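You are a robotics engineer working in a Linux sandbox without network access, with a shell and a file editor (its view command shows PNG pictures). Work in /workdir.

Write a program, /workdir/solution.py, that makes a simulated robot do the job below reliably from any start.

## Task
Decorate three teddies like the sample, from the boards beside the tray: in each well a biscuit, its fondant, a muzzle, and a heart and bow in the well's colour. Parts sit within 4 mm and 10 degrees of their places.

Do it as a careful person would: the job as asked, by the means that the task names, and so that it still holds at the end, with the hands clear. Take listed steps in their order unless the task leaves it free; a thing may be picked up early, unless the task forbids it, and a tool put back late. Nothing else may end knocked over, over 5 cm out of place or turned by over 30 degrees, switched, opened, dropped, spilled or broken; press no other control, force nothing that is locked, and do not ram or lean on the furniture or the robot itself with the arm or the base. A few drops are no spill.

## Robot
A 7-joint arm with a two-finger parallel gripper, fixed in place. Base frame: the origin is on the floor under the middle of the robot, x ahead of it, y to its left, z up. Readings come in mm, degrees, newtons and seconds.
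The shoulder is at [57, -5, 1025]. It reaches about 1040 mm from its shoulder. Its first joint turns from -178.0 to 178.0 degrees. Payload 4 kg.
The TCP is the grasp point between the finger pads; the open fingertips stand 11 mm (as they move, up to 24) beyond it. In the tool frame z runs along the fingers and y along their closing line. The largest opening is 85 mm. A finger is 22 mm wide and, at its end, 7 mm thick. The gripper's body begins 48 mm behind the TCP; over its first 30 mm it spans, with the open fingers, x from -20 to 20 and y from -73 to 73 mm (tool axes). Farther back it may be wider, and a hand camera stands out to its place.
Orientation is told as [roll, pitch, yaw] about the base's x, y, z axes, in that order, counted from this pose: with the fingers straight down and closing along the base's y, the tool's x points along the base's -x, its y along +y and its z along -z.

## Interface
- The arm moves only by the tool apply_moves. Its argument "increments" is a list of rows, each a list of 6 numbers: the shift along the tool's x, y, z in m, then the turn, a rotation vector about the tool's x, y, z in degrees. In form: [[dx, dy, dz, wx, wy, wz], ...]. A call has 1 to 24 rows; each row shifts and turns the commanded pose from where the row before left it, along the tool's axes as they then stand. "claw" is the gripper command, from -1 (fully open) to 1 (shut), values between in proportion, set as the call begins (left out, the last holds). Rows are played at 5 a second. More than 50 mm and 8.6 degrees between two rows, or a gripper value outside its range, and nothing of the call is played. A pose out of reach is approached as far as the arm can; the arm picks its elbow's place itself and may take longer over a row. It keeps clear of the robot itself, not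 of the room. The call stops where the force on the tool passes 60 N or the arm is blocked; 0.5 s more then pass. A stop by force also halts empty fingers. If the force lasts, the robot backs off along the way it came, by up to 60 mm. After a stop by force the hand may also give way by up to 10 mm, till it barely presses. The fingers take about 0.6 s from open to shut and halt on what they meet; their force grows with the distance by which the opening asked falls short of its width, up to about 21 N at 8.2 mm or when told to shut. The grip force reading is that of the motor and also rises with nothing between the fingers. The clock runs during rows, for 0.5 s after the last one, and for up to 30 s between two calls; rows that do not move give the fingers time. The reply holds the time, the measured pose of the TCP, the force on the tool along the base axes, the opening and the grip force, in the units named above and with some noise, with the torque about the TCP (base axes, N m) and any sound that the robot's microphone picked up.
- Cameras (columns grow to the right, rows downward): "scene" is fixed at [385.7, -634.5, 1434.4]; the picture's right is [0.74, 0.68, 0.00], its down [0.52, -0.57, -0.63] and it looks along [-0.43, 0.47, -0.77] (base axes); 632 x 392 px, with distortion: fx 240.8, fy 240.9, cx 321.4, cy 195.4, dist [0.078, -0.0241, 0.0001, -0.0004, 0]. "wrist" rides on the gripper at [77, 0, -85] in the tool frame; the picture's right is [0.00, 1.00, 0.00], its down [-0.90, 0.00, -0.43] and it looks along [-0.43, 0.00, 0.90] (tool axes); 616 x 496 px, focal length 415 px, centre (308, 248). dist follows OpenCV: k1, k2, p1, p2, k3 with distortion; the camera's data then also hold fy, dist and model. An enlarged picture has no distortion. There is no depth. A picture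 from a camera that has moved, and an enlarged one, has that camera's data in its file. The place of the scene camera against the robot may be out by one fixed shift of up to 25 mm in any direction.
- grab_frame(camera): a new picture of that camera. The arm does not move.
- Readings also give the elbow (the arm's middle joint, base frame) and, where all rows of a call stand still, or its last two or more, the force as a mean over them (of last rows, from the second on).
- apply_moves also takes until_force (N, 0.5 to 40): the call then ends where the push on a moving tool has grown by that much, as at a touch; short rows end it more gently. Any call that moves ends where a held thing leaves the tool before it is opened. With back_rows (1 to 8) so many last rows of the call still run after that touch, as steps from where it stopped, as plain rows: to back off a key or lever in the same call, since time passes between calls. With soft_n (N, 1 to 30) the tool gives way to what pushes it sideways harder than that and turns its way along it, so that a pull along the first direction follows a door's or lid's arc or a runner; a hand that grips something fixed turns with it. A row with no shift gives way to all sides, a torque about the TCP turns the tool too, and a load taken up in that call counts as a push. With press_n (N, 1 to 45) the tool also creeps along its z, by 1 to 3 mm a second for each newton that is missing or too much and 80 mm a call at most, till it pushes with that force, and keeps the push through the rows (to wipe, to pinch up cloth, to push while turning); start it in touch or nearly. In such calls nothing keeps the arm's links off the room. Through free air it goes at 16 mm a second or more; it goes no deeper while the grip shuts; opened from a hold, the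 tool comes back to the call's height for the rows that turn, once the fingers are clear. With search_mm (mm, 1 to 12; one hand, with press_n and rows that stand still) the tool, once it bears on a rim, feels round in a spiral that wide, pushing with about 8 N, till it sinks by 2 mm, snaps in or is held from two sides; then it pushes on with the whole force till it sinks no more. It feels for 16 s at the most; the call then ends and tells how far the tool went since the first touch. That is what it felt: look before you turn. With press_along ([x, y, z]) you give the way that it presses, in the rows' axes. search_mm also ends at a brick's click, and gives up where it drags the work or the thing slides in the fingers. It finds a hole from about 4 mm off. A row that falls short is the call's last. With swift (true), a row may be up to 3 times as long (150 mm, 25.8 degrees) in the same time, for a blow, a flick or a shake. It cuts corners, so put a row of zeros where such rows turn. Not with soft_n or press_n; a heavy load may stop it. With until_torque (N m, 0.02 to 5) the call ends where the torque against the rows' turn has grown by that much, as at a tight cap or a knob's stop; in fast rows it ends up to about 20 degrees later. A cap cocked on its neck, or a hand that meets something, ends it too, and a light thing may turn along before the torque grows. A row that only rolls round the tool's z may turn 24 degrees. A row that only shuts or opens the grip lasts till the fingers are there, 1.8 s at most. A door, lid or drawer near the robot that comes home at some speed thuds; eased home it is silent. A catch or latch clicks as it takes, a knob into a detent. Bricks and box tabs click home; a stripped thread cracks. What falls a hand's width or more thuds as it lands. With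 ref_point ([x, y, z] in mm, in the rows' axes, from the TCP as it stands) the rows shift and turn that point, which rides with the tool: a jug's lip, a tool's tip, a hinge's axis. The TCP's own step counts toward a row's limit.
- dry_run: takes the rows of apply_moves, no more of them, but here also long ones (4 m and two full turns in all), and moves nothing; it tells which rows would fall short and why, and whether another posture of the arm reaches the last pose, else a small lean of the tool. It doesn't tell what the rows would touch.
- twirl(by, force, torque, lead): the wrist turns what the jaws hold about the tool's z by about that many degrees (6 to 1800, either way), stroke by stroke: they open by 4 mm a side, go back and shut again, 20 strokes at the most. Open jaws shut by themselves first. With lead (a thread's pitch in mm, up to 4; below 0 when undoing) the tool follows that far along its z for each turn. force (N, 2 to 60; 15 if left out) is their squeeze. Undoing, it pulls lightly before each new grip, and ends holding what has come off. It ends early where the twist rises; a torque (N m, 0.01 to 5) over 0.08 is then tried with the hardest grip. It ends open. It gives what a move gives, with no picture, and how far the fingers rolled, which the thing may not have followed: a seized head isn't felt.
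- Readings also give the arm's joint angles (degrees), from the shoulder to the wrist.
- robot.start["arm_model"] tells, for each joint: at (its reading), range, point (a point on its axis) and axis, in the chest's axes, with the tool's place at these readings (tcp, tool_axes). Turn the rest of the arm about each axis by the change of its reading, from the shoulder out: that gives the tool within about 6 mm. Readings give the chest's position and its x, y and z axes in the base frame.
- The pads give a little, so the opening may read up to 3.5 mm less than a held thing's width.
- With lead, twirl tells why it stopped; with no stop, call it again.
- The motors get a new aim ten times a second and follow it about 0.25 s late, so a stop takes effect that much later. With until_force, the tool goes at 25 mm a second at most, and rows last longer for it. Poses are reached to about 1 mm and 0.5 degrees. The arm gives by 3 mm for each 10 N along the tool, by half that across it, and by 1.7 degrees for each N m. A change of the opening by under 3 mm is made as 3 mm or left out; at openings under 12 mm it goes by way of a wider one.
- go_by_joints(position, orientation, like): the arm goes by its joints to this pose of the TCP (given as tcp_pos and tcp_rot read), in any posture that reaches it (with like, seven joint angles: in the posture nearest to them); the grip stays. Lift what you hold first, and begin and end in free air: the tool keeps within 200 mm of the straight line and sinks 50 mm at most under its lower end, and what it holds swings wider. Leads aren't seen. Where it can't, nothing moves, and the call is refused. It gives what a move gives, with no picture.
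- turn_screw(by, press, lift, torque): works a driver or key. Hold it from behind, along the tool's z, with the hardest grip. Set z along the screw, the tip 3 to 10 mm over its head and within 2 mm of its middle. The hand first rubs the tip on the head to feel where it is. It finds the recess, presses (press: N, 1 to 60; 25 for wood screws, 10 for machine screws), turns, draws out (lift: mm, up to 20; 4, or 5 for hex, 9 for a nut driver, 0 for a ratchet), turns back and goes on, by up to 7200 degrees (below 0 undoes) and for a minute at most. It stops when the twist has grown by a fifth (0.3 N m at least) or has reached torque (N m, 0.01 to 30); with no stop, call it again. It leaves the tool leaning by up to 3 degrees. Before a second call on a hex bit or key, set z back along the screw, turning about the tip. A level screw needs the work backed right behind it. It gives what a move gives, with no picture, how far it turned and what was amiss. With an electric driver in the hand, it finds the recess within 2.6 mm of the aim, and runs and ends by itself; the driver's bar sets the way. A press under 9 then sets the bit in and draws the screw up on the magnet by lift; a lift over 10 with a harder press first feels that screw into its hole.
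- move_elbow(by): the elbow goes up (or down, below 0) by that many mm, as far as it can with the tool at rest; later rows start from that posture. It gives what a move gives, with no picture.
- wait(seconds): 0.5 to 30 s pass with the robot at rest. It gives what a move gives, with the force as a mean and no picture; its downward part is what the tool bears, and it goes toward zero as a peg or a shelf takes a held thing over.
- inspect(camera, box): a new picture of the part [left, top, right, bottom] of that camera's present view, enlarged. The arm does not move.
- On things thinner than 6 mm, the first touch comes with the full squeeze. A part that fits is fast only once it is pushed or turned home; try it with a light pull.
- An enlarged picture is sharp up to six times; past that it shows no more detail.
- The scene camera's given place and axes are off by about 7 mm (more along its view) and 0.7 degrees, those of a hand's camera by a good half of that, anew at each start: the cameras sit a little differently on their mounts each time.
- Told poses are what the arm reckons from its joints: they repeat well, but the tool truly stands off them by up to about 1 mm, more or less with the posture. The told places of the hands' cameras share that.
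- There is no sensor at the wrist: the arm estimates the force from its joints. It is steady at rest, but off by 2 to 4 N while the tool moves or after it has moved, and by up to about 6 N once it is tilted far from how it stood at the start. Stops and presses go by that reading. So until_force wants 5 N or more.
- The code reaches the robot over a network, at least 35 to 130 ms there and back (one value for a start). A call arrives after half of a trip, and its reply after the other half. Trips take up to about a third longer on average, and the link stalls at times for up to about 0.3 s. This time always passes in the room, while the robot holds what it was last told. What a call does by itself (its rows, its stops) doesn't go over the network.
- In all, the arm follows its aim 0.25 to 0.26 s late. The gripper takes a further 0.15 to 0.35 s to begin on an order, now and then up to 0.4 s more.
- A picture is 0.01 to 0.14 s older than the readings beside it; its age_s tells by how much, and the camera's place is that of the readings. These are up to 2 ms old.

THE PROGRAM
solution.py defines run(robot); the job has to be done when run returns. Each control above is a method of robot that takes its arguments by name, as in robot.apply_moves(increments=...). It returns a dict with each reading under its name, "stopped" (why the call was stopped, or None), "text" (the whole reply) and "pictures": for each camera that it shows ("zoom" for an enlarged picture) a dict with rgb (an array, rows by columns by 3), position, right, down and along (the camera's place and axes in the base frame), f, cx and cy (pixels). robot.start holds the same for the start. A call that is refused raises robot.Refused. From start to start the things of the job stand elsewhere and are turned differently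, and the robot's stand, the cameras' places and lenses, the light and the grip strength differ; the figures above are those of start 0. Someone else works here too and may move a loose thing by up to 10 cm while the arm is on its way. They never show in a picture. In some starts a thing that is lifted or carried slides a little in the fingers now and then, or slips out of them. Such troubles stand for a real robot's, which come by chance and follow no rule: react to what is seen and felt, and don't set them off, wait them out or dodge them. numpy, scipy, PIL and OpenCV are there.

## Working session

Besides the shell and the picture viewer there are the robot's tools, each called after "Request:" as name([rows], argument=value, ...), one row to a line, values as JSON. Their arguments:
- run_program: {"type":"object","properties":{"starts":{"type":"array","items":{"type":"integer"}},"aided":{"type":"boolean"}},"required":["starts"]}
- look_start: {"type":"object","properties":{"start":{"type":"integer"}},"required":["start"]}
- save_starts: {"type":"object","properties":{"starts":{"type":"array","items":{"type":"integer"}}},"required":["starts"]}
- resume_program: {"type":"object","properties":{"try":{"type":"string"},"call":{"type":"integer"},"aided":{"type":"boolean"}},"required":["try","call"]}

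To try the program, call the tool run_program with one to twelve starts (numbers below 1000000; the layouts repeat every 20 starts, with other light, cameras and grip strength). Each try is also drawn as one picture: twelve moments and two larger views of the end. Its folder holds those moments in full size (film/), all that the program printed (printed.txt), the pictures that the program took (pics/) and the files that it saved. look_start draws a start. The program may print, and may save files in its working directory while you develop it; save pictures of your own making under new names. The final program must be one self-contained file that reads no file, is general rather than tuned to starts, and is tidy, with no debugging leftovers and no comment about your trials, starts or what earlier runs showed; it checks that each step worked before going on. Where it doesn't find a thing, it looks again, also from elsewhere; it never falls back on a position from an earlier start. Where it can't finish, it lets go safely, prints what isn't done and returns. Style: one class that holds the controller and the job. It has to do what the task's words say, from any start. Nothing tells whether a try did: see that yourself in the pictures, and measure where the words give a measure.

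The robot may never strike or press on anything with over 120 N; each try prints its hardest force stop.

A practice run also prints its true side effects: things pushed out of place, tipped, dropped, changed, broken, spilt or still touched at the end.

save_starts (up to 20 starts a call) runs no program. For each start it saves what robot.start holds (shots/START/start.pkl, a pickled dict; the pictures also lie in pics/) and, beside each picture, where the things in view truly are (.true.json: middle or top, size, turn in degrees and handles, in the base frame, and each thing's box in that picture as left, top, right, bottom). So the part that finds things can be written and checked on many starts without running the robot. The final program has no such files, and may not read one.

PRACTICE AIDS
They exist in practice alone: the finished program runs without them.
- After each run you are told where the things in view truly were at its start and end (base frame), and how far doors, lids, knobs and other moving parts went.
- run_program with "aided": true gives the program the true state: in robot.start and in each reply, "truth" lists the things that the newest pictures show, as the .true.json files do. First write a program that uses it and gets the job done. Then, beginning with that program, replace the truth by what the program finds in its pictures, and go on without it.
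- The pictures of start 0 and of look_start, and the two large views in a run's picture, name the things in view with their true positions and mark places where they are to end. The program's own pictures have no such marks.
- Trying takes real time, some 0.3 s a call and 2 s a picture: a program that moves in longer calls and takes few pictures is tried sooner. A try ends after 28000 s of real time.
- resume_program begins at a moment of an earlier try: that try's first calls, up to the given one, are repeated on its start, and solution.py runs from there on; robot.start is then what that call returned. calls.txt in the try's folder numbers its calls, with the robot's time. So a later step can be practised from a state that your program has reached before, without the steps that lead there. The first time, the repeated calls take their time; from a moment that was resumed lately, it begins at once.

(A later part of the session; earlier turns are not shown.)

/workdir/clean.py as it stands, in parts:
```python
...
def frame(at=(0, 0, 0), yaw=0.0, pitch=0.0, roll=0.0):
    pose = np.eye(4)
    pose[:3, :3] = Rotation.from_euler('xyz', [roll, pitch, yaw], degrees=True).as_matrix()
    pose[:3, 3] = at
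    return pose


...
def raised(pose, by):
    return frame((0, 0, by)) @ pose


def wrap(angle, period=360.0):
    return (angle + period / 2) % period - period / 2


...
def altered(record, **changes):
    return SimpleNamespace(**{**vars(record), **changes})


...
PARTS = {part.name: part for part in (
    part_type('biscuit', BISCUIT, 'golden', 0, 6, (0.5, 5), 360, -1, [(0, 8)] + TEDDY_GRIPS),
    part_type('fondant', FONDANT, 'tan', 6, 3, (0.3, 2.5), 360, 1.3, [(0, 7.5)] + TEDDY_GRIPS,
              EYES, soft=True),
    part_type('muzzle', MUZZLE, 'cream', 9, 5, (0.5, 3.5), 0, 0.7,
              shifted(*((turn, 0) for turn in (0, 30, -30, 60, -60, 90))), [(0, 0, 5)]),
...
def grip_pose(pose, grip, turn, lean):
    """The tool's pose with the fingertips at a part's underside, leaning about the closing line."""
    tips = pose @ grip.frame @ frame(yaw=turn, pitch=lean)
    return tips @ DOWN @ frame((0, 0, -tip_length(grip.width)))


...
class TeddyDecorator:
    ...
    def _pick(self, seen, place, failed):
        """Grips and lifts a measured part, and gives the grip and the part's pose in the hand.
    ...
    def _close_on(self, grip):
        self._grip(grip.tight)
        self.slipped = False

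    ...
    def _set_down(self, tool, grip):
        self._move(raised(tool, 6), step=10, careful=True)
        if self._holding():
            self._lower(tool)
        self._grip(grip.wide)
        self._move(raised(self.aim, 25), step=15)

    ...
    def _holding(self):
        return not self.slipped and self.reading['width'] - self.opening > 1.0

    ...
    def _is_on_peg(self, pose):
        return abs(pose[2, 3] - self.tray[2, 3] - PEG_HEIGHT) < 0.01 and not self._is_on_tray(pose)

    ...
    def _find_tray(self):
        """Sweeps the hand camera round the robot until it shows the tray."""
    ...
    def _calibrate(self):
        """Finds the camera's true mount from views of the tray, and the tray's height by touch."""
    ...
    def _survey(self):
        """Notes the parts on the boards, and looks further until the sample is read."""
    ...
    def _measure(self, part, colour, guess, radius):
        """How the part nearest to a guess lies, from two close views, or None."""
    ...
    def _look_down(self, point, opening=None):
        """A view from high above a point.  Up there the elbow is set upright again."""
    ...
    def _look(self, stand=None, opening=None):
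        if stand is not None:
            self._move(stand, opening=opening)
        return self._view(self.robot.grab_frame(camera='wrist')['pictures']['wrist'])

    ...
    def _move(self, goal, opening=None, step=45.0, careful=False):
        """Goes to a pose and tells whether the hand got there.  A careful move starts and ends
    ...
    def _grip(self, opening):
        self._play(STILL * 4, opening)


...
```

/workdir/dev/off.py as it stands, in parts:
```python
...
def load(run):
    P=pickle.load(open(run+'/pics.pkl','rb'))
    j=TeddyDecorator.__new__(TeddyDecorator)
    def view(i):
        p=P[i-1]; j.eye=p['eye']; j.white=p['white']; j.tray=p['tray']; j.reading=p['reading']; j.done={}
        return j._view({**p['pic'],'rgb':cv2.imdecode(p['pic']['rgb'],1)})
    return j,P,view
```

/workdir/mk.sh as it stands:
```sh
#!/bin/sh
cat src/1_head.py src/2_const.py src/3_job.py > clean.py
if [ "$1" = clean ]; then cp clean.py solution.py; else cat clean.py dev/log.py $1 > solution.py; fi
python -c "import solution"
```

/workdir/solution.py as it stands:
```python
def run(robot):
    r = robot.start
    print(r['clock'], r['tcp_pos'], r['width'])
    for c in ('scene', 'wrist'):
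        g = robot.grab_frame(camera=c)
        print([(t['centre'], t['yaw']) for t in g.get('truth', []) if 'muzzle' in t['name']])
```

Request:
resume_program(try="runs/049_start322", call=404, aided=true)

```text
start 322: the program ran to its end; ended at 582 s after 2 calls; force stops 0; side effects: none; picture: runs/059_start322/film.png
truly, at the start (base frame, mm): teddy tray middle [465.0, 310.0, 754.0], turned -55.0 degrees; bare teddy biscuit middle [203.0, 612.0, 765.0], turned -39.0 degrees; fondant teddy cover middle [654.0, 192.0, 764.0], turned -47.0 degrees; sugar muzzle middle [205.0, 485.0, 764.0], turned -39.0 degrees; tummy heart middle [692.0, 33.0, 764.0], turned -47.0 degrees; sugar bow middle [588.0, 99.0, 765.0], turned -47.0 degrees; bare teddy biscuit middle [266.0, 560.0, 765.0], turned -39.0 degrees; fondant teddy cover middle [711.0, 133.0, 764.0], turned -47.0 degrees; sugar muzzle middle [240.0, 456.0, 764.0], turned -39.0 degrees; tummy heart middle [582.0, 149.0, 764.0], turned -47.0 degrees; sugar bow middle [643.0, 41.0, 765.0], turned -47.0 degrees; bare teddy biscuit middle [330.0, 508.0, 765.0], turned -39.0 degrees; fondant teddy cover middle [767.0, 73.0, 764.0], turned -47.0 degrees; sugar muzzle middle [275.0, 428.0, 764.0], turned -39.0 degrees; tummy heart middle [637.0, 91.0, 764.0], turned -47.0 degrees; sugar bow middle [698.0, -17.0, 764.0], turned -47.0 degrees
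truly, at the end (base frame, mm): teddy tray middle [511.0, 355.0, 754.0], turned -55.0 degrees; bare teddy biscuit middle [465.0, 428.0, 758.0], turned -55.0 degrees; fondant teddy cover middle [465.0, 429.0, 763.0], turned -55.0 degrees; sugar muzzle middle [470.0, 432.0, 767.0], turned -55.0 degrees; tummy heart middle [452.0, 419.0, 767.0], turned -55.0 degrees; sugar bow middle [483.0, 441.0, 767.0], turned -54.0 degrees; bare teddy biscuit middle [514.0, 357.0, 758.0], turned -55.0 degrees; fondant teddy cover middle [514.0, 357.0, 763.0], turned -55.0 degrees; sugar muzzle middle [519.0, 360.0, 767.0], turned -56.0 degrees; tummy heart middle [500.0, 348.0, 767.0], turned -57.0 degrees; sugar bow middle [533.0, 370.0, 767.0], turned -54.0 degrees; bare teddy biscuit middle [562.0, 286.0, 758.0], turned -56.0 degrees; fondant teddy cover middle [562.0, 286.0, 763.0], turned -54.0 degrees; sugar muzzle middle [568.0, 290.0, 767.0], turned -55.0 degrees; tummy heart middle [550.0, 277.0, 767.0], turned -57.0 degrees; sugar bow middle [581.0, 300.0, 767.0], turned -54.0 degrees
581.9 [567.7, 290.9, 955.3] 85.0
[([519.0, 360.0, 767.0], -56.0), ([568.0, 290.0, 767.0], -55.0)]
[([470.0, 432.0, 767.0], -55.0), ([519.0, 360.0, 767.0], -56.0), ([568.0, 290.0, 767.0], -55.0)]
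```

```bash
cd /workdir && ./mk.sh clean && ls runs/049_start322/pics | grep zoom | grep png | tr '\n' ' '; echo; cat dev/muz.py | head -40; python - <<'E'
import json,glob
f=sorted(glob.glob('shots/*/pics/*scene.true.json'))[0]
d=json.load(open(f))
for t in (d if isinstance(d,list) else d.get('things',d)):
    if 'muzzle' in str(t) or 'fondant heart' in str(t): print(t)
E
```

```text
219_zoom.png 239_zoom.png 244_zoom.png 263_zoom.png 269_zoom.png 286_zoom.png 291_zoom.png 310_zoom.png 316_zoom.png 335_zoom.png 340_zoom.png 360_zoom.png 365_zoom.png 386_zoom.png 391_zoom.png 411_zoom.png 416_zoom.png 433_zoom.png 
import json,glob,cv2,numpy as np,sys
def top(run,n,px,z,yaw):
    f=[g for g in glob.glob(run+'/pics/*_wrist.png') if int(g.split('/')[-1].split('_')[0])==n][0]; c=json.load(open(f.replace('.png','.json')))
    im=cv2.imread(f).astype(np.float32)
    P=np.array(c['position']); A=np.array([c['right'],c['down'],c['along']])
    d=A.T@np.array([(px[0]-c['cx'])/c['f'],(px[1]-c['cy'])/c['f'],1]); o=P+d*(z-P[2])/d[2]
    t=np.arange(-10,10,0.05); U,V=np.meshgrid(t,-t); a=np.radians(yaw)
    X=U*np.cos(a)-V*np.sin(a); Y=U*np.sin(a)+V*np.cos(a)
    L=(np.dstack([X+o[0],Y+o[1],np.full_like(X,z)])-P)@A.T
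    uv=(L[...,:2]/L[...,2:]*c['f']+(c['cx'],c['cy'])-.5).astype(np.float32)
    T=np.clip(cv2.remap(im,uv,None,cv2.INTER_CUBIC)*1.4,0,255).astype(np.uint8)
    cv2.circle(T,(200,200),140,(0,255,255),1); cv2.putText(T,str(n),(5,20),0,0.6,(0,255,255))
    return T
r='runs/046_start317'
a=[top(r,196,(308,106),766,-48),top(r,234,(304,106),766,-48),top(r,257,(305,106),766,-48),top(r,213,(308,110),768,-48)]
b=[top(r,229,(304,108),768,-48),top(r,253,(302,108),768,-48),top(r,273,(304,108),768,-48),top(r,40,(305,93),768,-48)]
cv2.imwrite('pics/a.png',np.vstack([np.hstack(a),np.hstack(b)]))
```

```bash
cd /workdir && python - <<'E'
import cv2,numpy as np,glob,json
r='runs/049_start322/pics/'
ims=[]
for n in (219,239,244,263,269,286):
    im=cv2.imread(r+'%d_zoom.png'%n)
    h,w=im.shape[:2]
    c=im[h//2-150:h//2+150,w//2-150:w//2+150].astype(np.float32)
    g=c.mean(-1); m=np.median(g[110:190,110:190])
    e=np.clip((g-m)*6+128,0,255)
    ims.append(np.vstack([c,np.dstack([e]*3)]).astype(np.uint8))
cv2.imwrite('pics/a.png',cv2.resize(np.hstack(ims),None,fx=0.8,fy=0.8))
fs=sorted(glob.glob('shots/*/**/*.true.json',recursive=True))
print(len(fs))
d=json.load(open(fs[0]))
print(type(d), list(d)[:5] if isinstance(d,dict) else '')
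for t in (d if isinstance(d,list) else d.get('things',[])):
    if 'muzzle' in str(t) or 'heart' in str(t): print(t)
E
```

```text
40
<class 'dict'> ['time_s', 'things']
{'name': 'tummy heart', 'centre': [661.0, 208.0, 764.0], 'size': [19.0, 17.0, 4.0], 'yaw': -43.0, 'tilt': 0, 'foot_top_z': [762.0, 766.0], 'box': [567, 218, 575, 223]}
{'name': 'tummy heart', 'centre': [544.0, 316.0, 764.0], 'size': [19.0, 17.0, 4.0], 'yaw': -43.0, 'tilt': 0, 'foot_top_z': [762.0, 767.0]}
{'name': 'tummy heart', 'centre': [602.0, 262.0, 764.0], 'size': [19.0, 17.0, 4.0], 'yaw': -43.0, 'tilt': 0, 'foot_top_z': [762.0, 767.0], 'box': [549, 198, 556, 203]}
```

View /workdir/pics/a.png

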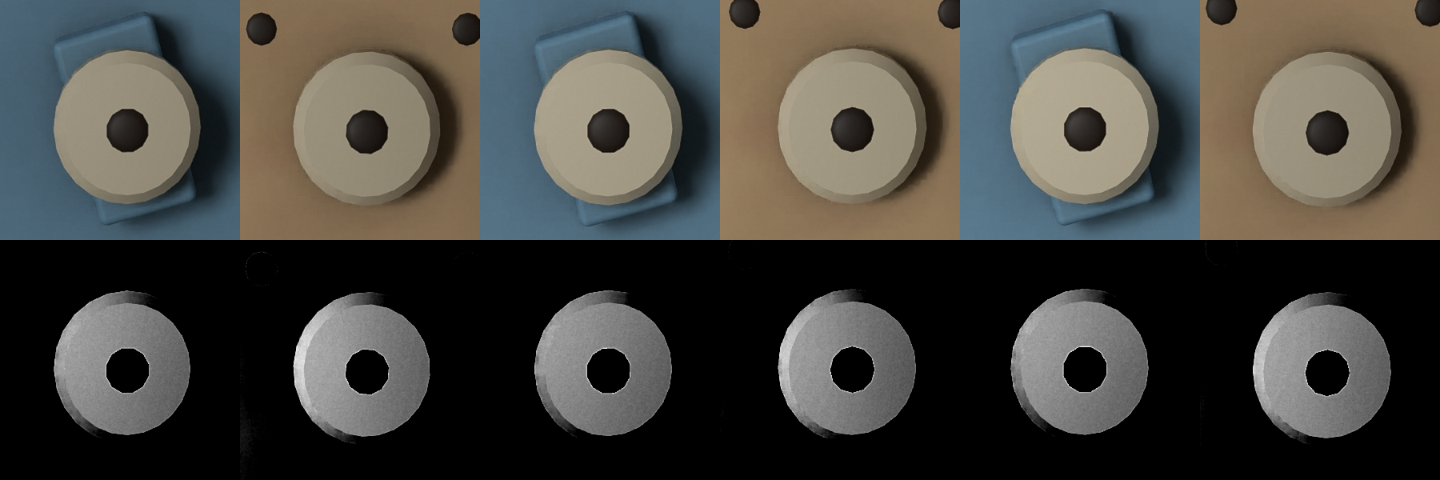

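```bash
cd /workdir && cat dev/log.py dev/dropm.py dev/x10.py
```

```text
# ---------------- development logging
import pickle, time, traceback
np.set_printoptions(suppress=True, precision=1, linewidth=200)
TN={'biscuit':'bare teddy biscuit','fondant':'fondant teddy cover','heart':'tummy heart','bow':'sugar bow','muzzle':'sugar muzzle'}
def ps(T): return None if T is None else '(%.1f %.1f %.1f y%.1f t%.1f)'%(*T[:3,3],yaw_of(T),tilt_of(T))
class Logged(TeddyDecorator):
    def __init__(s,robot):
        super().__init__(robot); s.lines=[]; s.truth=robot.start.get('truth',[]); s.pics=[]; s.ncall=0; s.notes=[]; s.tag=''
    def log(s,*a): s.lines.append('%4.0f c%d p%d '%(s.reading['clock'],s.ncall,len(s.pics))+' '.join(str(x) for x in a))
    def note(s,*a): s.log('!!',*a); s.notes.append(s.lines[-1])
    def tr(s,name,T):
        c=[t for t in s.truth if t['name']==TN.get(name,name)]
        if not c: return ''
        t=min(c,key=lambda t:np.linalg.norm(np.array(t['centre'][:2])-T[:2,3]))
        return 'true(%d %d z%d-%d y%d t%d)'%(*t['centre'][:2],*t['foot_top_z'],t['yaw'],t['tilt'])
    def _play(s,rows,opening=None,**o):
        ok=super()._play(rows,opening,**o); s.ncall+=(len(rows)+23)//24 if ok else 1; r=s.reading; s.truth=r.get('truth',s.truth)
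        if not ok:
            why=r['stopped'] or 'reach'; why='SLIP' if 'left the' in why else 'touch' if 'changed by' in why else why[:70]
            (s.log if why=='touch' and s.tag=='cal' else s.note)('stop',why,r['tcp_pos'],r['width'])
        snd=[l for l in r['text'].splitlines() if 'sound' in l.lower() or 'heard' in l.lower()]
        if snd: s.note(snd)
        return ok
    def _look(s,stand=None,opening=None):
        if stand is not None: s._move(stand,opening=opening)
        g=s.robot.grab_frame(camera='wrist'); s.ncall+=1; s.truth=g.get('truth',s.truth); p=g['pictures']['wrist']
        s.pics.append(dict(tag=s.tag,pic={**p,'rgb':cv2.imencode('.png',p['rgb'],[cv2.IMWRITE_PNG_COMPRESSION,1])[1]},reading={k:v for k,v in s.reading.items() if k in('tcp_pos','tcp_rot','width','joint angles','clock')},truth=s.truth,eye=s.eye,white=s.white,tray=s.tray,done=dict(s.done)))
        return s._view(p)
    def _calibrate(s):
        s.tag='cal'; super()._calibrate(); s.log('cal',change_between(np.eye(4),s.eye).round(2).tolist(),ps(s.tray),s.tr('teddy tray',s.tray),s.white)
    def _track_tray(s,view):
        d=super()._track_tray(view)
        if d>1.5: s.note('tray moved %.1f'%d,ps(s.tray),s.tr('teddy tray',s.tray))
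        return d
    def _survey(s):
        s.tag='sample'; super()._survey(); s.log('layout',{k:ps(v) for k,v in s.layout.items()},{k:len(v) for k,v in s.stock.items()})
    def _scan(s,point,wanted=None):
        if wanted: s.tag='scan'
        super()._scan(point,wanted)
        if wanted: s.log('scan',np.round(point[:2]),[tuple(p[:2,3].round().astype(int).tolist()) for p in s.stock[wanted[0][0].name,wanted[0][1]]],s.tr(wanted[0][0].name,frame(point)))
    def _locate(s,views,part,colour,guess,radius):
        f=super()._locate(views,part,colour,guess,radius)
        s.log('  locate',part.name,f and '%s m %.2f dots %d'%(ps(f.pose),f.match,f.dots)); return f
    def _measure(s,part,colour,guess,radius):
        s.tag=f'{part.name} {colour} '+('find' if radius>50 else 'check'); f=super()._measure(part,colour,guess,radius)
        well=None if radius>50 else s.well
        (s.note if f is None or not f.face_up else s.log)(' measure',part.name,well,ps(f and f.pose),s.tr(part.name,guess if f is None else f.pose),change_between(s._place(well,part),f.pose)[[0,1,5]] if f is not None and well is not None else '',
            '' if f is None else ('' if f.face_up else ' DOWN' if f.part.flat else ' EDGE'))
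        return f
    def _shading(s,z,seen):
        r=super()._shading(z,seen); s.log('  rim %s %s %.3f'%(seen.part.name,seen.colour,r),s.tr(seen.part.name,seen.pose)); s.pics[-1]['zoom']=(s.zoompic,seen.part.name,seen.colour,seen.pose); return r
    def _view(s,p):
        if p['f']>1000: s.ncall+=1; s.zoompic={**p,'rgb':cv2.imencode('.png',p['rgb'])[1]}
        return super()._view(p)
    def _turn_over(s,part,leans):
        s.note('TURN',len(leans)); super()._turn_over(part,leans)
    def _drag(s,part,pose):
        s.note('DRAG'); super()._drag(part,pose)
    def _swing(s,goal):
        q=s.reading['joint angles']; super()._swing(goal); s.ncall+=1; s.log('swing',np.round(q[:3]),np.round(s.reading['joint angles'][:3]),s.reading['stopped'] or '')
    def _choose_grip(s,part,pose,place,failed):
        i,tool=super()._choose_grip(part,pose,place,failed); s.cur=(part,pose,part.grips[i])
        s.log('  choose',i,'tilt %.0f overlap %.1f twist %.0f'%(tilt_of(tool@DOWN),overlap(*s.cur,tool),s._twist(tool))); return i,tool
    def _grip(s,o):
        closing=o<s.opening; super()._grip(o); r=s.reading
        if closing: s.log('  grip ask %.1f w %.1f F %.1f overlap %.1f'%(o,r['width'],r['gripper_force'],overlap(*s.cur,tool_pose(r))))
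    def _pick(s,seen,place,failed):
        h=super()._pick(seen,place,failed)
        if h is None: s.note(' pick failed',seen.part.name,s.tr(seen.part.name,s.aim))
        return h
    def _seen_hold(s,view,seen,hold):
        h=super()._seen_hold(view,seen,hold); d=change_between(hold,h); part=seen.part
        (s.note if h is hold or abs(d[:2]).max()>2.5 else s.log)('  held',part.name,d[[0,1,2,5]],ps(view.tool@h),s.tr(part.name,view.tool@h),'w',s.reading['width']); return h
    def _put(s,seen,*a):
        s.tag=f'{seen.part.name} {seen.colour} hover'; ok=super()._put(seen,*a)
        if not ok: s.note(' put failed',seen.part.name,s.tr(seen.part.name,s.aim))
        return ok
    def _fill(s,well,part):
        s.well=well; s.log('FILL',well,part.name); super()._fill(well,part)
        if (well,part.name) not in s.done: s.note('fill failed',well,part.name)
    def _inspect(s,well):
        s.tag='inspect'; before=set(s.done); super()._inspect(well)
        if before-set(s.done): s.note('reopened',before-set(s.done))
    def score(s):
        s._look_down(s.tray[:3,3],85); T=s.truth
        tr=[t for t in T if t['name']=='teddy tray']
        if not tr: return
        I=np.linalg.inv(frame([*tr[0]['centre'][:2],755],tr[0]['yaw'])); out=[]; worst=np.zeros(3)
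        for k,y in dict(biscuit=0,fondant=0,muzzle=7,heart=-15.5,bow=22.5).items():
            for w in range(3):
                c=[(apply(I,[*t['centre'][:2],t['foot_top_z'][0]])-((w-1)*86,4+y,PARTS[k].level),t) for t in T if t['name']==TN[k]]
                if not c: out.append(f'{k[:3]}{w} unseen'); continue
                d,t=min(c,key=lambda x:np.linalg.norm(x[0]))
                e=(np.linalg.norm(d),abs(wrap(t['yaw']-tr[0]['yaw'],PARTS[k].period)) if PARTS[k].period else 0,t['tilt']); worst=np.maximum(worst,e)
                s.log('score',k,w,d,e[1:])
                if e[0]>2.4 or e[1]>5 or e[2]>3: out.append('%s%d %.1f/%d/%d'%(k[:3],w,*e))
        print('worst',worst,' '.join(out))
def run(robot):
    j=Logged(robot); t0=time.process_time()
    try:
        j.run()
        if 'truth' in robot.start: j.score()
    except Exception: print(traceback.format_exc()[-900:])
    open('log.txt','w').write('\n'.join(j.lines)+'\n'); pickle.dump(j.pics,open('pics.pkl','wb'))
    print('cpu %.0f pics %d notes %d slips %d'%(time.process_time()-t0,len(j.pics),len(j.notes),sum('SLIP' in n for n in j.notes)))
class X(Logged):
    """Lets go of each muzzle once on its way; stops after the muzzles."""
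    dropped=None
    def _fill(s,well,part):
        if s.dropped is None: s.dropped=set(); s.rng=np.random.default_rng(int(time.time()))
        if part.name in('heart','bow'): return
        s.key=(well,part.name); super()._fill(well,part)
    def _missing(s): return [m for m in super()._missing() if m[:3] not in('hea','bow')]
    def _nose_turn(s,z,nose):
        r=super()._nose_turn(z,nose); s.log('  nose %.1f -> %.1f'%(r,yaw_of(nose)+r),s.tr('muzzle',nose)); return r
    def _move(s,goal,opening=None,step=45.0,careful=False):
        if careful and step==25 and s.key[1]=='muzzle' and s.key not in s.dropped and s._holding():
            s.dropped.add(s.key); rows=s._rows(goal@frame(yaw=s.rng.uniform(-40,40)),step,True); k=int(s.rng.integers(1,len(rows)-2))
            if s._play(rows[:k]) :
                s._play(rows[k:k+4],s.opening+12); s.slipped=True; s.note('DROP',s.key)
            return False
        return super()._move(goal,opening,step,careful)
    def score(s): pass
Logged=X
class X(Logged):
    def _fill(s,well,part):
        if part.name in('heart','bow'): return
        super()._fill(well,part)
    def _missing(s): return [m for m in super()._missing() if m[:3] not in('hea','bow')]
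    def _nose_turn(s,z,nose):
        r=super()._nose_turn(z,nose); s.log('  nose %.1f -> %.1f'%(r,yaw_of(nose)+r),s.tr('muzzle',nose)); return r
    def _heading(s,pose):
        h=super()._heading(pose); s.log('  heading %.1f'%h,s._is_on_peg(pose),'%.2f'%(pose[2,3]-s.tray[2,3])); return h
    def score(s): pass
Logged=X
```

```bash
cd /workdir && cat > dev/x11.py <<'E'
class X(Logged):
    """Picks each muzzle off its peg again and again at given angles and logs its true turn."""
    ANGLES=(0,15); N=30
    def ty(s,T):
        c=[t for t in s.truth if t['name']=='sugar muzzle']
        if not c: return None
        return min(c,key=lambda t:np.linalg.norm(np.array(t['centre'][:2])-T[:2,3]))['yaw']
    def run(s):
        s._find_tray(); s._calibrate(); s._survey(); s.well=0
        part=PARTS['muzzle']; pegs=list(s.stock['muzzle','cream']); out=[]; homes={}
        for c in range(s.N):
            k=c%len(pegs); th=s.ANGLES[(c//len(pegs))%len(s.ANGLES)]
            seen=s._measure(part,'cream',pegs[k],15)
            if seen is None or not seen.face_up or not s._is_on_peg(seen.pose): out.append('x'); continue
            y0=s.ty(seen.pose); home=homes.setdefault(k,seen.pose[:3,3].copy())
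            pose=frame(seen.pose[:3,3],y0+th); place=frame(home,y0+th)
            seen=altered(seen,pose=pose)
            held=s._pick(seen,place,[])
            if not held:
                s._look(); out.append(f'{th}:pickfail{wrap(s.ty(pose)-y0):.0f}'); continue
            grip,hold=held; w=s.reading['width']; up=s.aim.copy()
            s._move(frame((s.tray[0,3]*.5+up[0,3]*.5,s.tray[1,3]*.5+up[1,3]*.5,up[2,3]+10))@frame(-up[:3,3])@up,step=25,careful=True)
            if s._holding(): s._move(up,step=25,careful=True)
            if not s._holding():
                s._grip(40); s._look_down(s.aim[:3,3]); out.append(f'{th}:SLIP{wrap((s.ty(s.aim) or 0)-y0):.0f}'); continue
            w2=s.reading['width']
            s._set_down(raised(place@np.linalg.inv(hold),0.5),grip); s._look()
            out.append(f'{th}:{wrap(s.ty(pose)-y0):.0f}'+(f'(w{w:.1f})' if c<6 else '')+(f'(dw{w2-w:.1f})' if abs(w2-w)>0.35 else ''))
        print(' '.join(out))
    def score(s): pass
Logged=X
E
./mk.sh dev/x11.py
```

```text
(no output)
```

Request:
run_program(starts=[322,326,317,325], aided=true)

```text
start 322: the program ran to its end; ended at 852 s after 587 calls; force stops 0; side effects: none; picture: runs/060_start322/film.png
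truly, at the start (base frame, mm): teddy tray middle [465.0, 310.0, 754.0], turned -55.0 degrees; bare teddy biscuit middle [203.0, 612.0, 765.0], turned -39.0 degrees; fondant teddy cover middle [654.0, 192.0, 764.0], turned -47.0 degrees; sugar muzzle middle [205.0, 485.0, 764.0], turned -39.0 degrees; tummy heart middle [692.0, 33.0, 764.0], turned -47.0 degrees; sugar bow middle [588.0, 99.0, 765.0], turned -47.0 degrees; bare teddy biscuit middle [266.0, 560.0, 765.0], turned -39.0 degrees; fondant teddy cover middle [711.0, 133.0, 764.0], turned -47.0 degrees; sugar muzzle middle [240.0, 456.0, 764.0], turned -39.0 degrees; tummy heart middle [582.0, 149.0, 764.0], turned -47.0 degrees; sugar bow middle [643.0, 41.0, 765.0], turned -47.0 degrees; bare teddy biscuit middle [330.0, 508.0, 765.0], turned -39.0 degrees; fondant teddy cover middle [767.0, 73.0, 764.0], turned -47.0 degrees; sugar muzzle middle [275.0, 428.0, 764.0], turned -39.0 degrees; tummy heart middle [637.0, 91.0, 764.0], turned -47.0 degrees; sugar bow middle [698.0, -17.0, 764.0], turned -47.0 degrees
truly, at the end (base frame, mm): teddy tray middle [465.0, 310.0, 754.0], turned -55.0 degrees; bare teddy biscuit middle [203.0, 612.0, 765.0], turned -39.0 degrees; fondant teddy cover middle [654.0, 192.0, 764.0], turned -47.0 degrees; sugar muzzle middle [204.0, 485.0, 764.0], turned -57.0 degrees; tummy heart middle [692.0, 33.0, 764.0], turned -47.0 degrees; sugar bow middle [588.0, 99.0, 765.0], turned -47.0 degrees; bare teddy biscuit middle [266.0, 560.0, 765.0], turned -39.0 degrees; fondant teddy cover middle [711.0, 133.0, 764.0], turned -47.0 degrees; sugar muzzle middle [239.0, 456.0, 764.0], turned -39.0 degrees; tummy heart middle [582.0, 149.0, 764.0], turned -47.0 degrees; sugar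 bow middle [643.0, 41.0, 765.0], turned -47.0 degrees; bare teddy biscuit middle [330.0, 508.0, 765.0], turned -39.0 degrees; fondant teddy cover middle [767.0, 73.0, 764.0], turned -47.0 degrees; sugar muzzle middle [274.0, 428.0, 764.0], turned -39.0 degrees; tummy heart middle [637.0, 91.0, 764.0], turned -47.0 degrees; sugar bow middle [698.0, -17.0, 764.0], turned -47.0 degrees
truly, parts that move: kitchen scale tare button slides from 0 (shut) to 2 (open) mm: -0 at the start, -0 to -0 on the way, -0 at the end
0:0(w13.3) 0:0(w13.3) 0:0(w13.3) 15:0(w12.9) 15:0(w12.2) 15:0(w12.9) 0:0 0:0(dw-0.4) 0:0 15:0 15:0(dw-0.7) 15:0 0:0 0:1 0:0 15:0 15:0(dw-0.7) 15:0 0:0 0:0 0:0 15:0 15:0(dw-0.7) 15:0 0:0 0:0 0:-18 15:0 15:0 15:0
cpu 32 pics 104 notes 0 slips 0

start 326: the program ran to its end; ended at 790 s after 597 calls; force stops 0; side effects: none; picture: runs/060_start326/film.png
truly, at the start (base frame, mm): teddy tray middle [438.0, 437.0, 754.0], turned -48.0 degrees; bare teddy biscuit middle [195.0, 714.0, 765.0], turned -45.0 degrees; fondant teddy cover middle [594.0, 303.0, 764.0], turned -41.0 degrees; sugar muzzle middle [184.0, 588.0, 764.0], turned -45.0 degrees; tummy heart middle [649.0, 149.0, 764.0], turned -41.0 degrees; sugar bow middle [538.0, 204.0, 765.0], turned -41.0 degrees; bare teddy biscuit middle [253.0, 656.0, 765.0], turned -45.0 degrees; fondant teddy cover middle [656.0, 250.0, 764.0], turned -41.0 degrees; sugar muzzle middle [216.0, 556.0, 764.0], turned -45.0 degrees; tummy heart middle [527.0, 253.0, 764.0], turned -41.0 degrees; sugar bow middle [599.0, 152.0, 765.0], turned -41.0 degrees; bare teddy biscuit middle [311.0, 598.0, 765.0], turned -45.0 degrees; fondant teddy cover middle [719.0, 197.0, 764.0],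 turned -41.0 degrees; sugar muzzle middle [248.0, 524.0, 764.0], turned -45.0 degrees; tummy heart middle [588.0, 201.0, 764.0], turned -41.0 degrees; sugar bow middle [659.0, 100.0, 764.0], turned -41.0 degrees
truly, at the end (base frame, mm): teddy tray middle [438.0, 437.0, 754.0], turned -48.0 degrees; bare teddy biscuit middle [194.0, 715.0, 765.0], turned -45.0 degrees; fondant teddy cover middle [594.0, 303.0, 764.0], turned -41.0 degrees; sugar muzzle middle [184.0, 588.0, 764.0], turned -29.0 degrees; bare teddy biscuit middle [252.0, 657.0, 765.0], turned -45.0 degrees; fondant teddy cover middle [656.0, 250.0, 764.0], turned -41.0 degrees; sugar muzzle middle [215.0, 556.0, 764.0], turned -46.0 degrees; bare teddy biscuit middle [310.0, 599.0, 765.0], turned -45.0 degrees; fondant teddy cover middle [719.0, 197.0, 764.0], turned -41.0 degrees; sugar muzzle middle [247.0, 525.0, 764.0], turned -45.0 degrees; tummy heart middle [588.0, 201.0, 764.0], turned -41.0 degrees; biscuit board middle [215.0, 620.0, 756.0], turned -45.0 degrees; sample teddy middle [129.0, 646.0, 763.0], turned -45.0 degrees; heart cutter middle [530.0, 741.0, 760.0], turned -45.0 degrees; teddy bear cutter middle [551.0, 789.0, 758.0], turned -45.0 degrees
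truly, parts that move: pink gift box lid turns from 0 (shut) to 125 (open) degrees: -0 at the start, -0 to -0 on the way, -0 at the end
0:0(w13.2) 0:0(w13.2) 0:17(w13.2) 15:0(w12.9) 15:0(w12.9) 15:0(w12.9) 0:0 0:0 0:0 15:0 15:0 15:0 0:0 0:0 0:0 15:0 15:0 15:0 0:0 0:0 0:0 15:0 15:0 15:0 0:0 0:0 0:0 15:0 15:0 15:0
cpu 33 pics 104 notes 0 slips 0

start 317: the program ran to its end; ended at 533 s after 398 calls; force stops 0; side effects: none; picture: runs/060_start317/film.png
truly, at the start (base frame, mm): teddy tray middle [480.0, 474.0, 754.0], turned -48.0 degrees; bare teddy biscuit middle [229.0, 755.0, 765.0], turned -48.0 degrees; fondant teddy cover middle [649.0, 315.0, 764.0], turned -38.0 degrees; tummy heart middle [711.0, 163.0, 764.0], turned -38.0 degrees; sugar bow middle [598.0, 213.0, 765.0], turned -38.0 degrees; bare teddy biscuit middle [284.0, 694.0, 765.0], turned -48.0 degrees; fondant teddy cover middle [714.0, 264.0, 764.0], turned -38.0 degrees; tummy heart middle [584.0, 261.0, 764.0], turned -38.0 degrees; sugar bow middle [661.0, 164.0, 765.0], turned -38.0 degrees; bare teddy biscuit middle [339.0, 634.0, 765.0], turned -48.0 degrees; fondant teddy cover middle [778.0, 214.0, 764.0], turned -38.0 degrees; tummy heart middle [647.0, 212.0, 764.0], turned -38.0 degrees; sugar bow middle [724.0, 114.0, 764.0], turned -38.0 degrees; drying board middle [682.0, 223.0, 756.0], turned -38.0 degrees; rolling pin middle [678.0, 522.0, 763.0], turned 170.0 degrees
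truly, at the end (base frame, mm): teddy tray middle [480.0, 474.0, 754.0], turned -48.0 degrees; bare teddy biscuit middle [226.0, 760.0, 765.0], turned -48.0 degrees; fondant teddy cover middle [649.0, 315.0, 764.0], turned -38.0 degrees; sugar muzzle middle [217.0, 626.0, 761.0], turned -120.0 degrees; tummy heart middle [711.0, 163.0, 764.0], turned -38.0 degrees; sugar bow middle [598.0, 213.0, 765.0], turned -38.0 degrees; bare teddy biscuit middle [280.0, 699.0, 765.0], turned -48.0 degrees; fondant teddy cover middle [714.0, 264.0, 764.0], turned -38.0 degrees; sugar muzzle middle [244.0, 591.0, 761.0], turned 45.0 degrees; tummy heart middle [584.0, 261.0, 764.0], turned -38.0 degrees; sugar bow middle [661.0, 164.0, 765.0], turned -38.0 degrees; bare teddy biscuit middle [335.0, 638.0, 765.0], turned -48.0 degrees; fondant teddy cover middle [778.0, 214.0, 764.0], turned -38.0 degrees; sugar muzzle middle [274.0, 558.0, 761.0], turned 45.0 degrees; tummy heart middle [647.0, 212.0, 764.0], turned -38.0 degrees; sugar bow middle [724.0, 114.0, 764.0], turned -38.0 degrees
truly, parts that move: kitchen scale tare button slides from 0 (shut) to 2 (open) mm: -0 at the start, -0 to -0 on the way, -0 at the end
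0:0(w12.0) 0:0(w12.3) 0:0(w12.0) 15:SLIP1 15:0(w11.2) 15:1(w11.6) 0:0 0:0 0:0 15:1 15:1 15:1 0:0 0:-1 0:-1 15:1 15:92 15:-72 0:91 x x x x x x x x x x x
cpu 28 pics 82 notes 12 slips 1

start 325: the program ran to its end; ended at 420 s after 318 calls; force stops 0; side effects: none; picture: runs/060_start325/film.png
truly, at the start (base frame, mm): teddy tray middle [536.0, 328.0, 754.0], turned -48.0 degrees; bare teddy biscuit middle [299.0, 609.0, 765.0], turned -49.0 degrees; fondant teddy cover middle [700.0, 189.0, 764.0], turned -37.0 degrees; sugar muzzle middle [279.0, 484.0, 764.0], turned -49.0 degrees; tummy heart middle [764.0, 38.0, 764.0], turned -37.0 degrees; bare teddy biscuit middle [353.0, 547.0, 765.0], turned -49.0 degrees; fondant teddy cover middle [766.0, 140.0, 764.0], turned -37.0 degrees; sugar muzzle middle [308.0, 450.0, 764.0], turned -49.0 degrees; tummy heart middle [636.0, 134.0, 764.0], turned -37.0 degrees; bare teddy biscuit middle [406.0, 485.0, 765.0], turned -49.0 degrees; fondant teddy cover middle [831.0, 90.0, 764.0], turned -37.0 degrees; sugar muzzle middle [338.0, 416.0, 764.0], turned -49.0 degrees; tummy heart middle [700.0, 86.0, 764.0], turned -37.0 degrees; biscuit board middle [313.0, 513.0, 756.0], turned -49.0 degrees; sample teddy middle [228.0, 546.0, 763.0], turned -49.0 degrees
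truly, at the end (base frame, mm): teddy tray middle [536.0, 328.0, 754.0], turned -48.0 degrees; bare teddy biscuit middle [301.0, 607.0, 765.0], turned -48.0 degrees; fondant teddy cover middle [700.0, 189.0, 764.0], turned -37.0 degrees; sugar muzzle middle [274.0, 488.0, 762.0], turned -113.0 degrees; bare teddy biscuit middle [356.0, 546.0, 765.0], turned -48.0 degrees; fondant teddy cover middle [766.0, 140.0, 764.0], turned -37.0 degrees; sugar muzzle middle [302.0, 454.0, 762.0], turned -139.0 degrees; bare teddy biscuit middle [411.0, 484.0, 765.0], turned -48.0 degrees; fondant teddy cover middle [831.0, 90.0, 764.0], turned -37.0 degrees; sugar muzzle middle [331.0, 420.0, 762.0], turned -137.0 degrees; sample teddy middle [233.0, 541.0, 763.0], turned -49.0 degrees; biscuit board middle [317.0, 511.0, 756.0], turned -48.0 degrees; fondant bear middle [415.0, 650.0, 758.0]; fondant bear middle [366.0, 695.0, 758.0]; rolling board middle [382.0, 771.0, 753.0], turned -45.0 degrees; rolled fondant sheet middle [468.0, 737.0, 758.0]
truly, parts that move: pink gift box lid turns from 0 (shut) to 125 (open) degrees: -0 at the start, -0 to -0 on the way, -0 at the end; kitchen scale tare button slides from 0 (shut) to 2 (open) mm: -0 at the start, -0 to -0 on the way, -0 at the end
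0:0(w12.9) 0:0(w13.3) 0:-1(w12.9) 15:-1(w12.5) 15:0(w12.9) 15:0(w12.5) 0:0 0:0 0:0 15:0 15:0 15:-64 0:-88 0:-90 x x x x x x x x x x x x x x x x
cpu 26 pics 72 notes 17 slips 1
```

```bash
cd /workdir && for s in 322 326; do grep 'grip ask' runs/060_start$s/log.txt | awk '{printf "%s ", $8}'; echo; done; grep -n '!!' runs/060_start317/log.txt | cut -c1-170 | head -14;  grep -n '!!' runs/060_start325/log.txt | cut -c1-170 | head -8
```

```text
13.3 13.3 13.3 12.9 12.2 12.9 13.3 13.3 13.3 12.9 12.9 12.9 13.3 13.3 13.3 12.9 12.9 12.9 13.3 12.9 13.3 12.9 12.9 12.9 13.3 13.3 13.3 12.9 12.2 12.9 
13.2 13.2 13.2 12.9 12.9 12.9 13.2 13.2 13.2 12.9 12.9 12.9 13.2 13.2 13.2 12.9 12.9 12.9 13.2 13.2 13.2 12.9 12.9 12.9 13.2 13.2 13.2 12.9 12.9 12.9 
25: 159 c102 p25 !! stop SLIP [271.3, 563.2, 800.8] 7.6
86: 518 c378 p72 !!  measure muzzle 0 (243.9 590.8 755.2 y45.4 t0.0) true(244 591 z753-769 y45 t90) [-158.4 -109.4   93.7]  EDGE
87: 519 c380 p73 !!  measure muzzle 0 (217.0 626.0 755.2 y61.0 t0.0) true(217 626 z752-769 y-120 t90) [-202.6 -106.1  109.3]  EDGE
88: 521 c382 p74 !!  measure muzzle 0 (274.1 558.4 755.2 y45.8 t0.0) true(274 558 z753-769 y45 t90) [-114.1 -108.5   94.1]  EDGE
89: 522 c384 p75 !!  measure muzzle 0 (244.1 590.8 755.2 y46.1 t0.0) true(244 591 z753-769 y45 t90) [-158.3 -109.3   94.3]  EDGE
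90: 524 c386 p76 !!  measure muzzle 0 (216.8 625.9 755.2 y60.9 t0.0) true(217 626 z752-769 y-120 t90) [-202.6 -106.3  109.1]  EDGE
91: 526 c388 p77 !!  measure muzzle 0 (274.2 558.4 755.2 y44.6 t0.0) true(274 558 z753-769 y45 t90) [-114.  -108.4   92.9]  EDGE
92: 527 c390 p78 !!  measure muzzle 0 (243.9 590.9 755.2 y45.7 t0.0) true(244 591 z753-769 y45 t90) [-158.5 -109.4   93.9]  EDGE
93: 528 c392 p79 !!  measure muzzle 0 (216.7 626.0 755.2 y60.7 t0.0) true(217 626 z752-769 y-120 t90) [-202.7 -106.3  109. ]  EDGE
94: 530 c394 p80 !!  measure muzzle 0 (274.3 557.9 755.2 y45.4 t0.0) true(274 558 z753-769 y45 t90) [-113.6 -108.6   93.6]  EDGE
95: 532 c396 p81 !!  measure muzzle 0 (243.7 590.7 755.2 y45.8 t0.0) true(244 591 z753-769 y45 t90) [-158.5 -109.7   94.1]  EDGE
96: 533 c398 p82 !!  measure muzzle 0 (216.9 625.7 755.2 y60.8 t0.0) true(217 626 z752-769 y-120 t90) [-202.5 -106.4  109. ]  EDGE
25: 157 c101 p25 !! stop SLIP [337.4, 417.1, 792.7] 8.7
66: 395 c288 p57 !!  measure muzzle 0 (274.2 488.8 755.4 y67.1 t0.0) true(274 488 z753-770 y-113 t90) [-208.3  -98.5  115.3]  EDGE
67: 397 c290 p58 !!  measure muzzle 0 (331.4 420.1 755.4 y42.7 t0.0) true(331 420 z753-770 y-137 t90) [-118.9 -101.6   91. ]  EDGE
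68: 399 c292 p59 !!  measure muzzle 0 (302.1 454.4 755.4 y41.5 t0.0) true(302 454 z753-770 y-139 t90) [-164.1 -100.6   89.7]  EDGE
69: 400 c294 p60 !!  measure muzzle 0 (274.3 488.7 755.4 y68.2 t0.0) true(274 488 z753-770 y-113 t90) [-208.1  -98.5  116.4]  EDGE
70: 402 c296 p61 !!  measure muzzle 0 (331.3 420.3 755.4 y43.1 t0.0) true(331 420 z753-770 y-137 t90) [-119.1 -101.5   91.3]  EDGE
71: 403 c298 p62 !!  measure muzzle 0 (301.9 454.4 755.4 y41.1 t0.0) true(302 454 z753-770 y-139 t90) [-164.2 -100.7   89.3]  EDGE
72: 405 c300 p63 !!  measure muzzle 0 (274.2 488.6 755.4 y68.0 t0.0) true(274 488 z753-770 y-113 t90) [-208.2  -98.6  116.2]  EDGE
```

```bash
cd /workdir && cat > dev/x12.py <<'E'
class X(Logged):
    """Width of a muzzle against the grip's angle."""
    def ty(s,T):
        c=[t for t in s.truth if t['name']=='sugar muzzle']
        return min(c,key=lambda t:np.linalg.norm(np.array(t['centre'][:2])-T[:2,3]))['yaw'] if c else None
    def run(s):
        s._find_tray(); s._calibrate(); s._survey(); s.well=0
        part=PARTS['muzzle']; pegs=list(s.stock['muzzle','cream']); grip=part.grips[0]; out=[]
        seen=s._measure(part,'cream',pegs[0],15); y0=s.ty(seen.pose); s.cur=(part,seen.pose,grip)
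        for th in list(range(-48,49,4))+[54,60,66,72,78,84,90]:
            pose=frame(seen.pose[:3,3],y0+th); tool=raised(grip_pose(pose,grip,-90,0),0.9)
            s._move(raised(tool,6),opening=grip.wide,step=15); s._move(tool,step=3); s._close_on(grip); w=s.reading['width']; f=s.reading['gripper_force']
            s._grip(grip.wide); s._move(raised(tool,8),step=10)
            t=''
            if th%12==0: s._look(); t='[%d]'%wrap(s.ty(pose)-y0)
            out.append(f'{th}:{w:.1f}{t}')
        s._move(raised(s.aim,60)); print(' '.join(out))
    def score(s): pass
Logged=X
E
./mk.sh dev/x12.py
```

```text
(no output)
```

Request:
run_program(starts=[326,322], aided=true)

```text
start 326: the program ran to its end; ended at 319 s after 211 calls; force stops 0; side effects: none; picture: runs/061_start326/film.png
truly, at the start (base frame, mm): teddy tray middle [438.0, 437.0, 754.0], turned -48.0 degrees; bare teddy biscuit middle [195.0, 714.0, 765.0], turned -45.0 degrees; fondant teddy cover middle [594.0, 303.0, 764.0], turned -41.0 degrees; sugar muzzle middle [184.0, 588.0, 764.0], turned -45.0 degrees; tummy heart middle [649.0, 149.0, 764.0], turned -41.0 degrees; sugar bow middle [538.0, 204.0, 765.0], turned -41.0 degrees; bare teddy biscuit middle [253.0, 656.0, 765.0], turned -45.0 degrees; fondant teddy cover middle [656.0, 250.0, 764.0], turned -41.0 degrees; sugar muzzle middle [216.0, 556.0, 764.0], turned -45.0 degrees; tummy heart middle [527.0, 253.0, 764.0], turned -41.0 degrees; sugar bow middle [599.0, 152.0, 765.0], turned -41.0 degrees; bare teddy biscuit middle [311.0, 598.0, 765.0], turned -45.0 degrees; fondant teddy cover middle [719.0, 197.0, 764.0], turned -41.0 degrees; sugar muzzle middle [248.0, 524.0, 764.0], turned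 -45.0 degrees; tummy heart middle [588.0, 201.0, 764.0], turned -41.0 degrees; sugar bow middle [659.0, 100.0, 764.0], turned -41.0 degrees
truly, at the end (base frame, mm): teddy tray middle [438.0, 437.0, 754.0], turned -48.0 degrees; bare teddy biscuit middle [195.0, 714.0, 765.0], turned -45.0 degrees; sugar muzzle middle [184.0, 588.0, 764.0], turned -45.0 degrees; bare teddy biscuit middle [253.0, 656.0, 765.0], turned -45.0 degrees; sugar muzzle middle [216.0, 556.0, 764.0], turned -45.0 degrees; tummy heart middle [527.0, 253.0, 764.0], turned -41.0 degrees; bare teddy biscuit middle [311.0, 598.0, 765.0], turned -45.0 degrees; sugar muzzle middle [247.0, 525.0, 764.0], turned -44.0 degrees; biscuit board middle [216.0, 620.0, 756.0], turned -45.0 degrees; sample teddy middle [129.0, 646.0, 763.0], turned -45.0 degrees; fondant bear middle [309.0, 756.0, 758.0]; heart cutter middle [530.0, 741.0, 760.0], turned -45.0 degrees; rolling board middle [275.0, 877.0, 753.0], turned -45.0 degrees; rolling pin middle [643.0, 487.0, 763.0], turned 170.0 degrees; teddy bear cutter middle [551.0, 789.0, 758.0], turned -45.0 degrees
truly, parts that move: pink gift box lid turns from 0 (shut) to 125 (open) degrees: -0 at the start, -0 to -0 on the way, -0 at the end
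-48:13.2[-1] -44:12.9 -40:13.2 -36:13.2[0] -32:13.2 -28:13.2 -24:13.2[0] -20:13.2 -16:12.9 -12:12.9[0] -8:13.2 -4:13.2 0:13.2[0] 4:13.2 8:13.2 12:12.9[-1] 16:12.9 20:13.2 24:13.2[0] 28:13.2 32:13.2 36:13.2[0] 40:13.2 44:12.9 48:12.9[0] 54:13.2 60:13.2[0] 66:13.2 72:12.9[0] 78:12.9 84:13.2[1] 90:13.2
cpu 17 pics 28 notes 0 slips 0

start 322: the program ran to its end; ended at 335 s after 215 calls; force stops 0; side effects: none; picture: runs/061_start322/film.png
truly, at the start (base frame, mm): teddy tray middle [465.0, 310.0, 754.0], turned -55.0 degrees; bare teddy biscuit middle [203.0, 612.0, 765.0], turned -39.0 degrees; fondant teddy cover middle [654.0, 192.0, 764.0], turned -47.0 degrees; sugar muzzle middle [205.0, 485.0, 764.0], turned -39.0 degrees; tummy heart middle [692.0, 33.0, 764.0], turned -47.0 degrees; sugar bow middle [588.0, 99.0, 765.0], turned -47.0 degrees; bare teddy biscuit middle [266.0, 560.0, 765.0], turned -39.0 degrees; fondant teddy cover middle [711.0, 133.0, 764.0], turned -47.0 degrees; sugar muzzle middle [240.0, 456.0, 764.0], turned -39.0 degrees; tummy heart middle [582.0, 149.0, 764.0], turned -47.0 degrees; sugar bow middle [643.0, 41.0, 765.0], turned -47.0 degrees; bare teddy biscuit middle [330.0, 508.0, 765.0], turned -39.0 degrees; fondant teddy cover middle [767.0, 73.0, 764.0], turned -47.0 degrees; sugar muzzle middle [275.0, 428.0, 764.0], turned -39.0 degrees; tummy heart middle [637.0, 91.0, 764.0], turned -47.0 degrees; sugar bow middle [698.0, -17.0, 764.0], turned -47.0 degrees
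truly, at the end (base frame, mm): teddy tray middle [465.0, 310.0, 754.0], turned -55.0 degrees; bare teddy biscuit middle [203.0, 612.0, 765.0], turned -39.0 degrees; fondant teddy cover middle [654.0, 192.0, 764.0], turned -47.0 degrees; sugar muzzle middle [205.0, 485.0, 764.0], turned -39.0 degrees; tummy heart middle [692.0, 33.0, 764.0], turned -47.0 degrees; sugar bow middle [588.0, 99.0, 765.0], turned -47.0 degrees; bare teddy biscuit middle [266.0, 560.0, 765.0], turned -39.0 degrees; fondant teddy cover middle [711.0, 133.0, 764.0], turned -47.0 degrees; sugar muzzle middle [240.0, 456.0, 764.0], turned -39.0 degrees; tummy heart middle [582.0, 149.0, 764.0], turned -47.0 degrees; sugar bow middle [643.0, 41.0, 765.0], turned -47.0 degrees; bare teddy biscuit middle [330.0, 508.0, 765.0], turned -39.0 degrees; fondant teddy cover middle [767.0, 73.0, 764.0], turned -47.0 degrees; sugar muzzle middle [273.0, 428.0, 764.0], turned -39.0 degrees; tummy heart middle [637.0, 91.0, 764.0], turned -47.0 degrees; sugar bow middle [698.0, -17.0, 764.0], turned -47.0 degrees
truly, parts that move: kitchen scale tare button slides from 0 (shut) to 2 (open) mm: -0 at the start, -0 to -0 on the way, -0 at the end
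-48:13.3[0] -44:12.9 -40:13.3 -36:13.3[0] -32:13.3 -28:13.3 -24:13.3[0] -20:13.3 -16:12.9 -12:13.3[0] -8:13.3 -4:13.3 0:13.3[1] 4:13.3 8:13.3 12:13.3[0] 16:12.9 20:13.3 24:13.3[0] 28:13.3 32:13.3 36:13.3[0] 40:13.3 44:12.9 48:13.3[0] 54:13.3 60:13.3[0] 66:13.3 72:12.9[-1] 78:13.3 84:13.3[0] 90:13.3
cpu 16 pics 28 notes 0 slips 0
```

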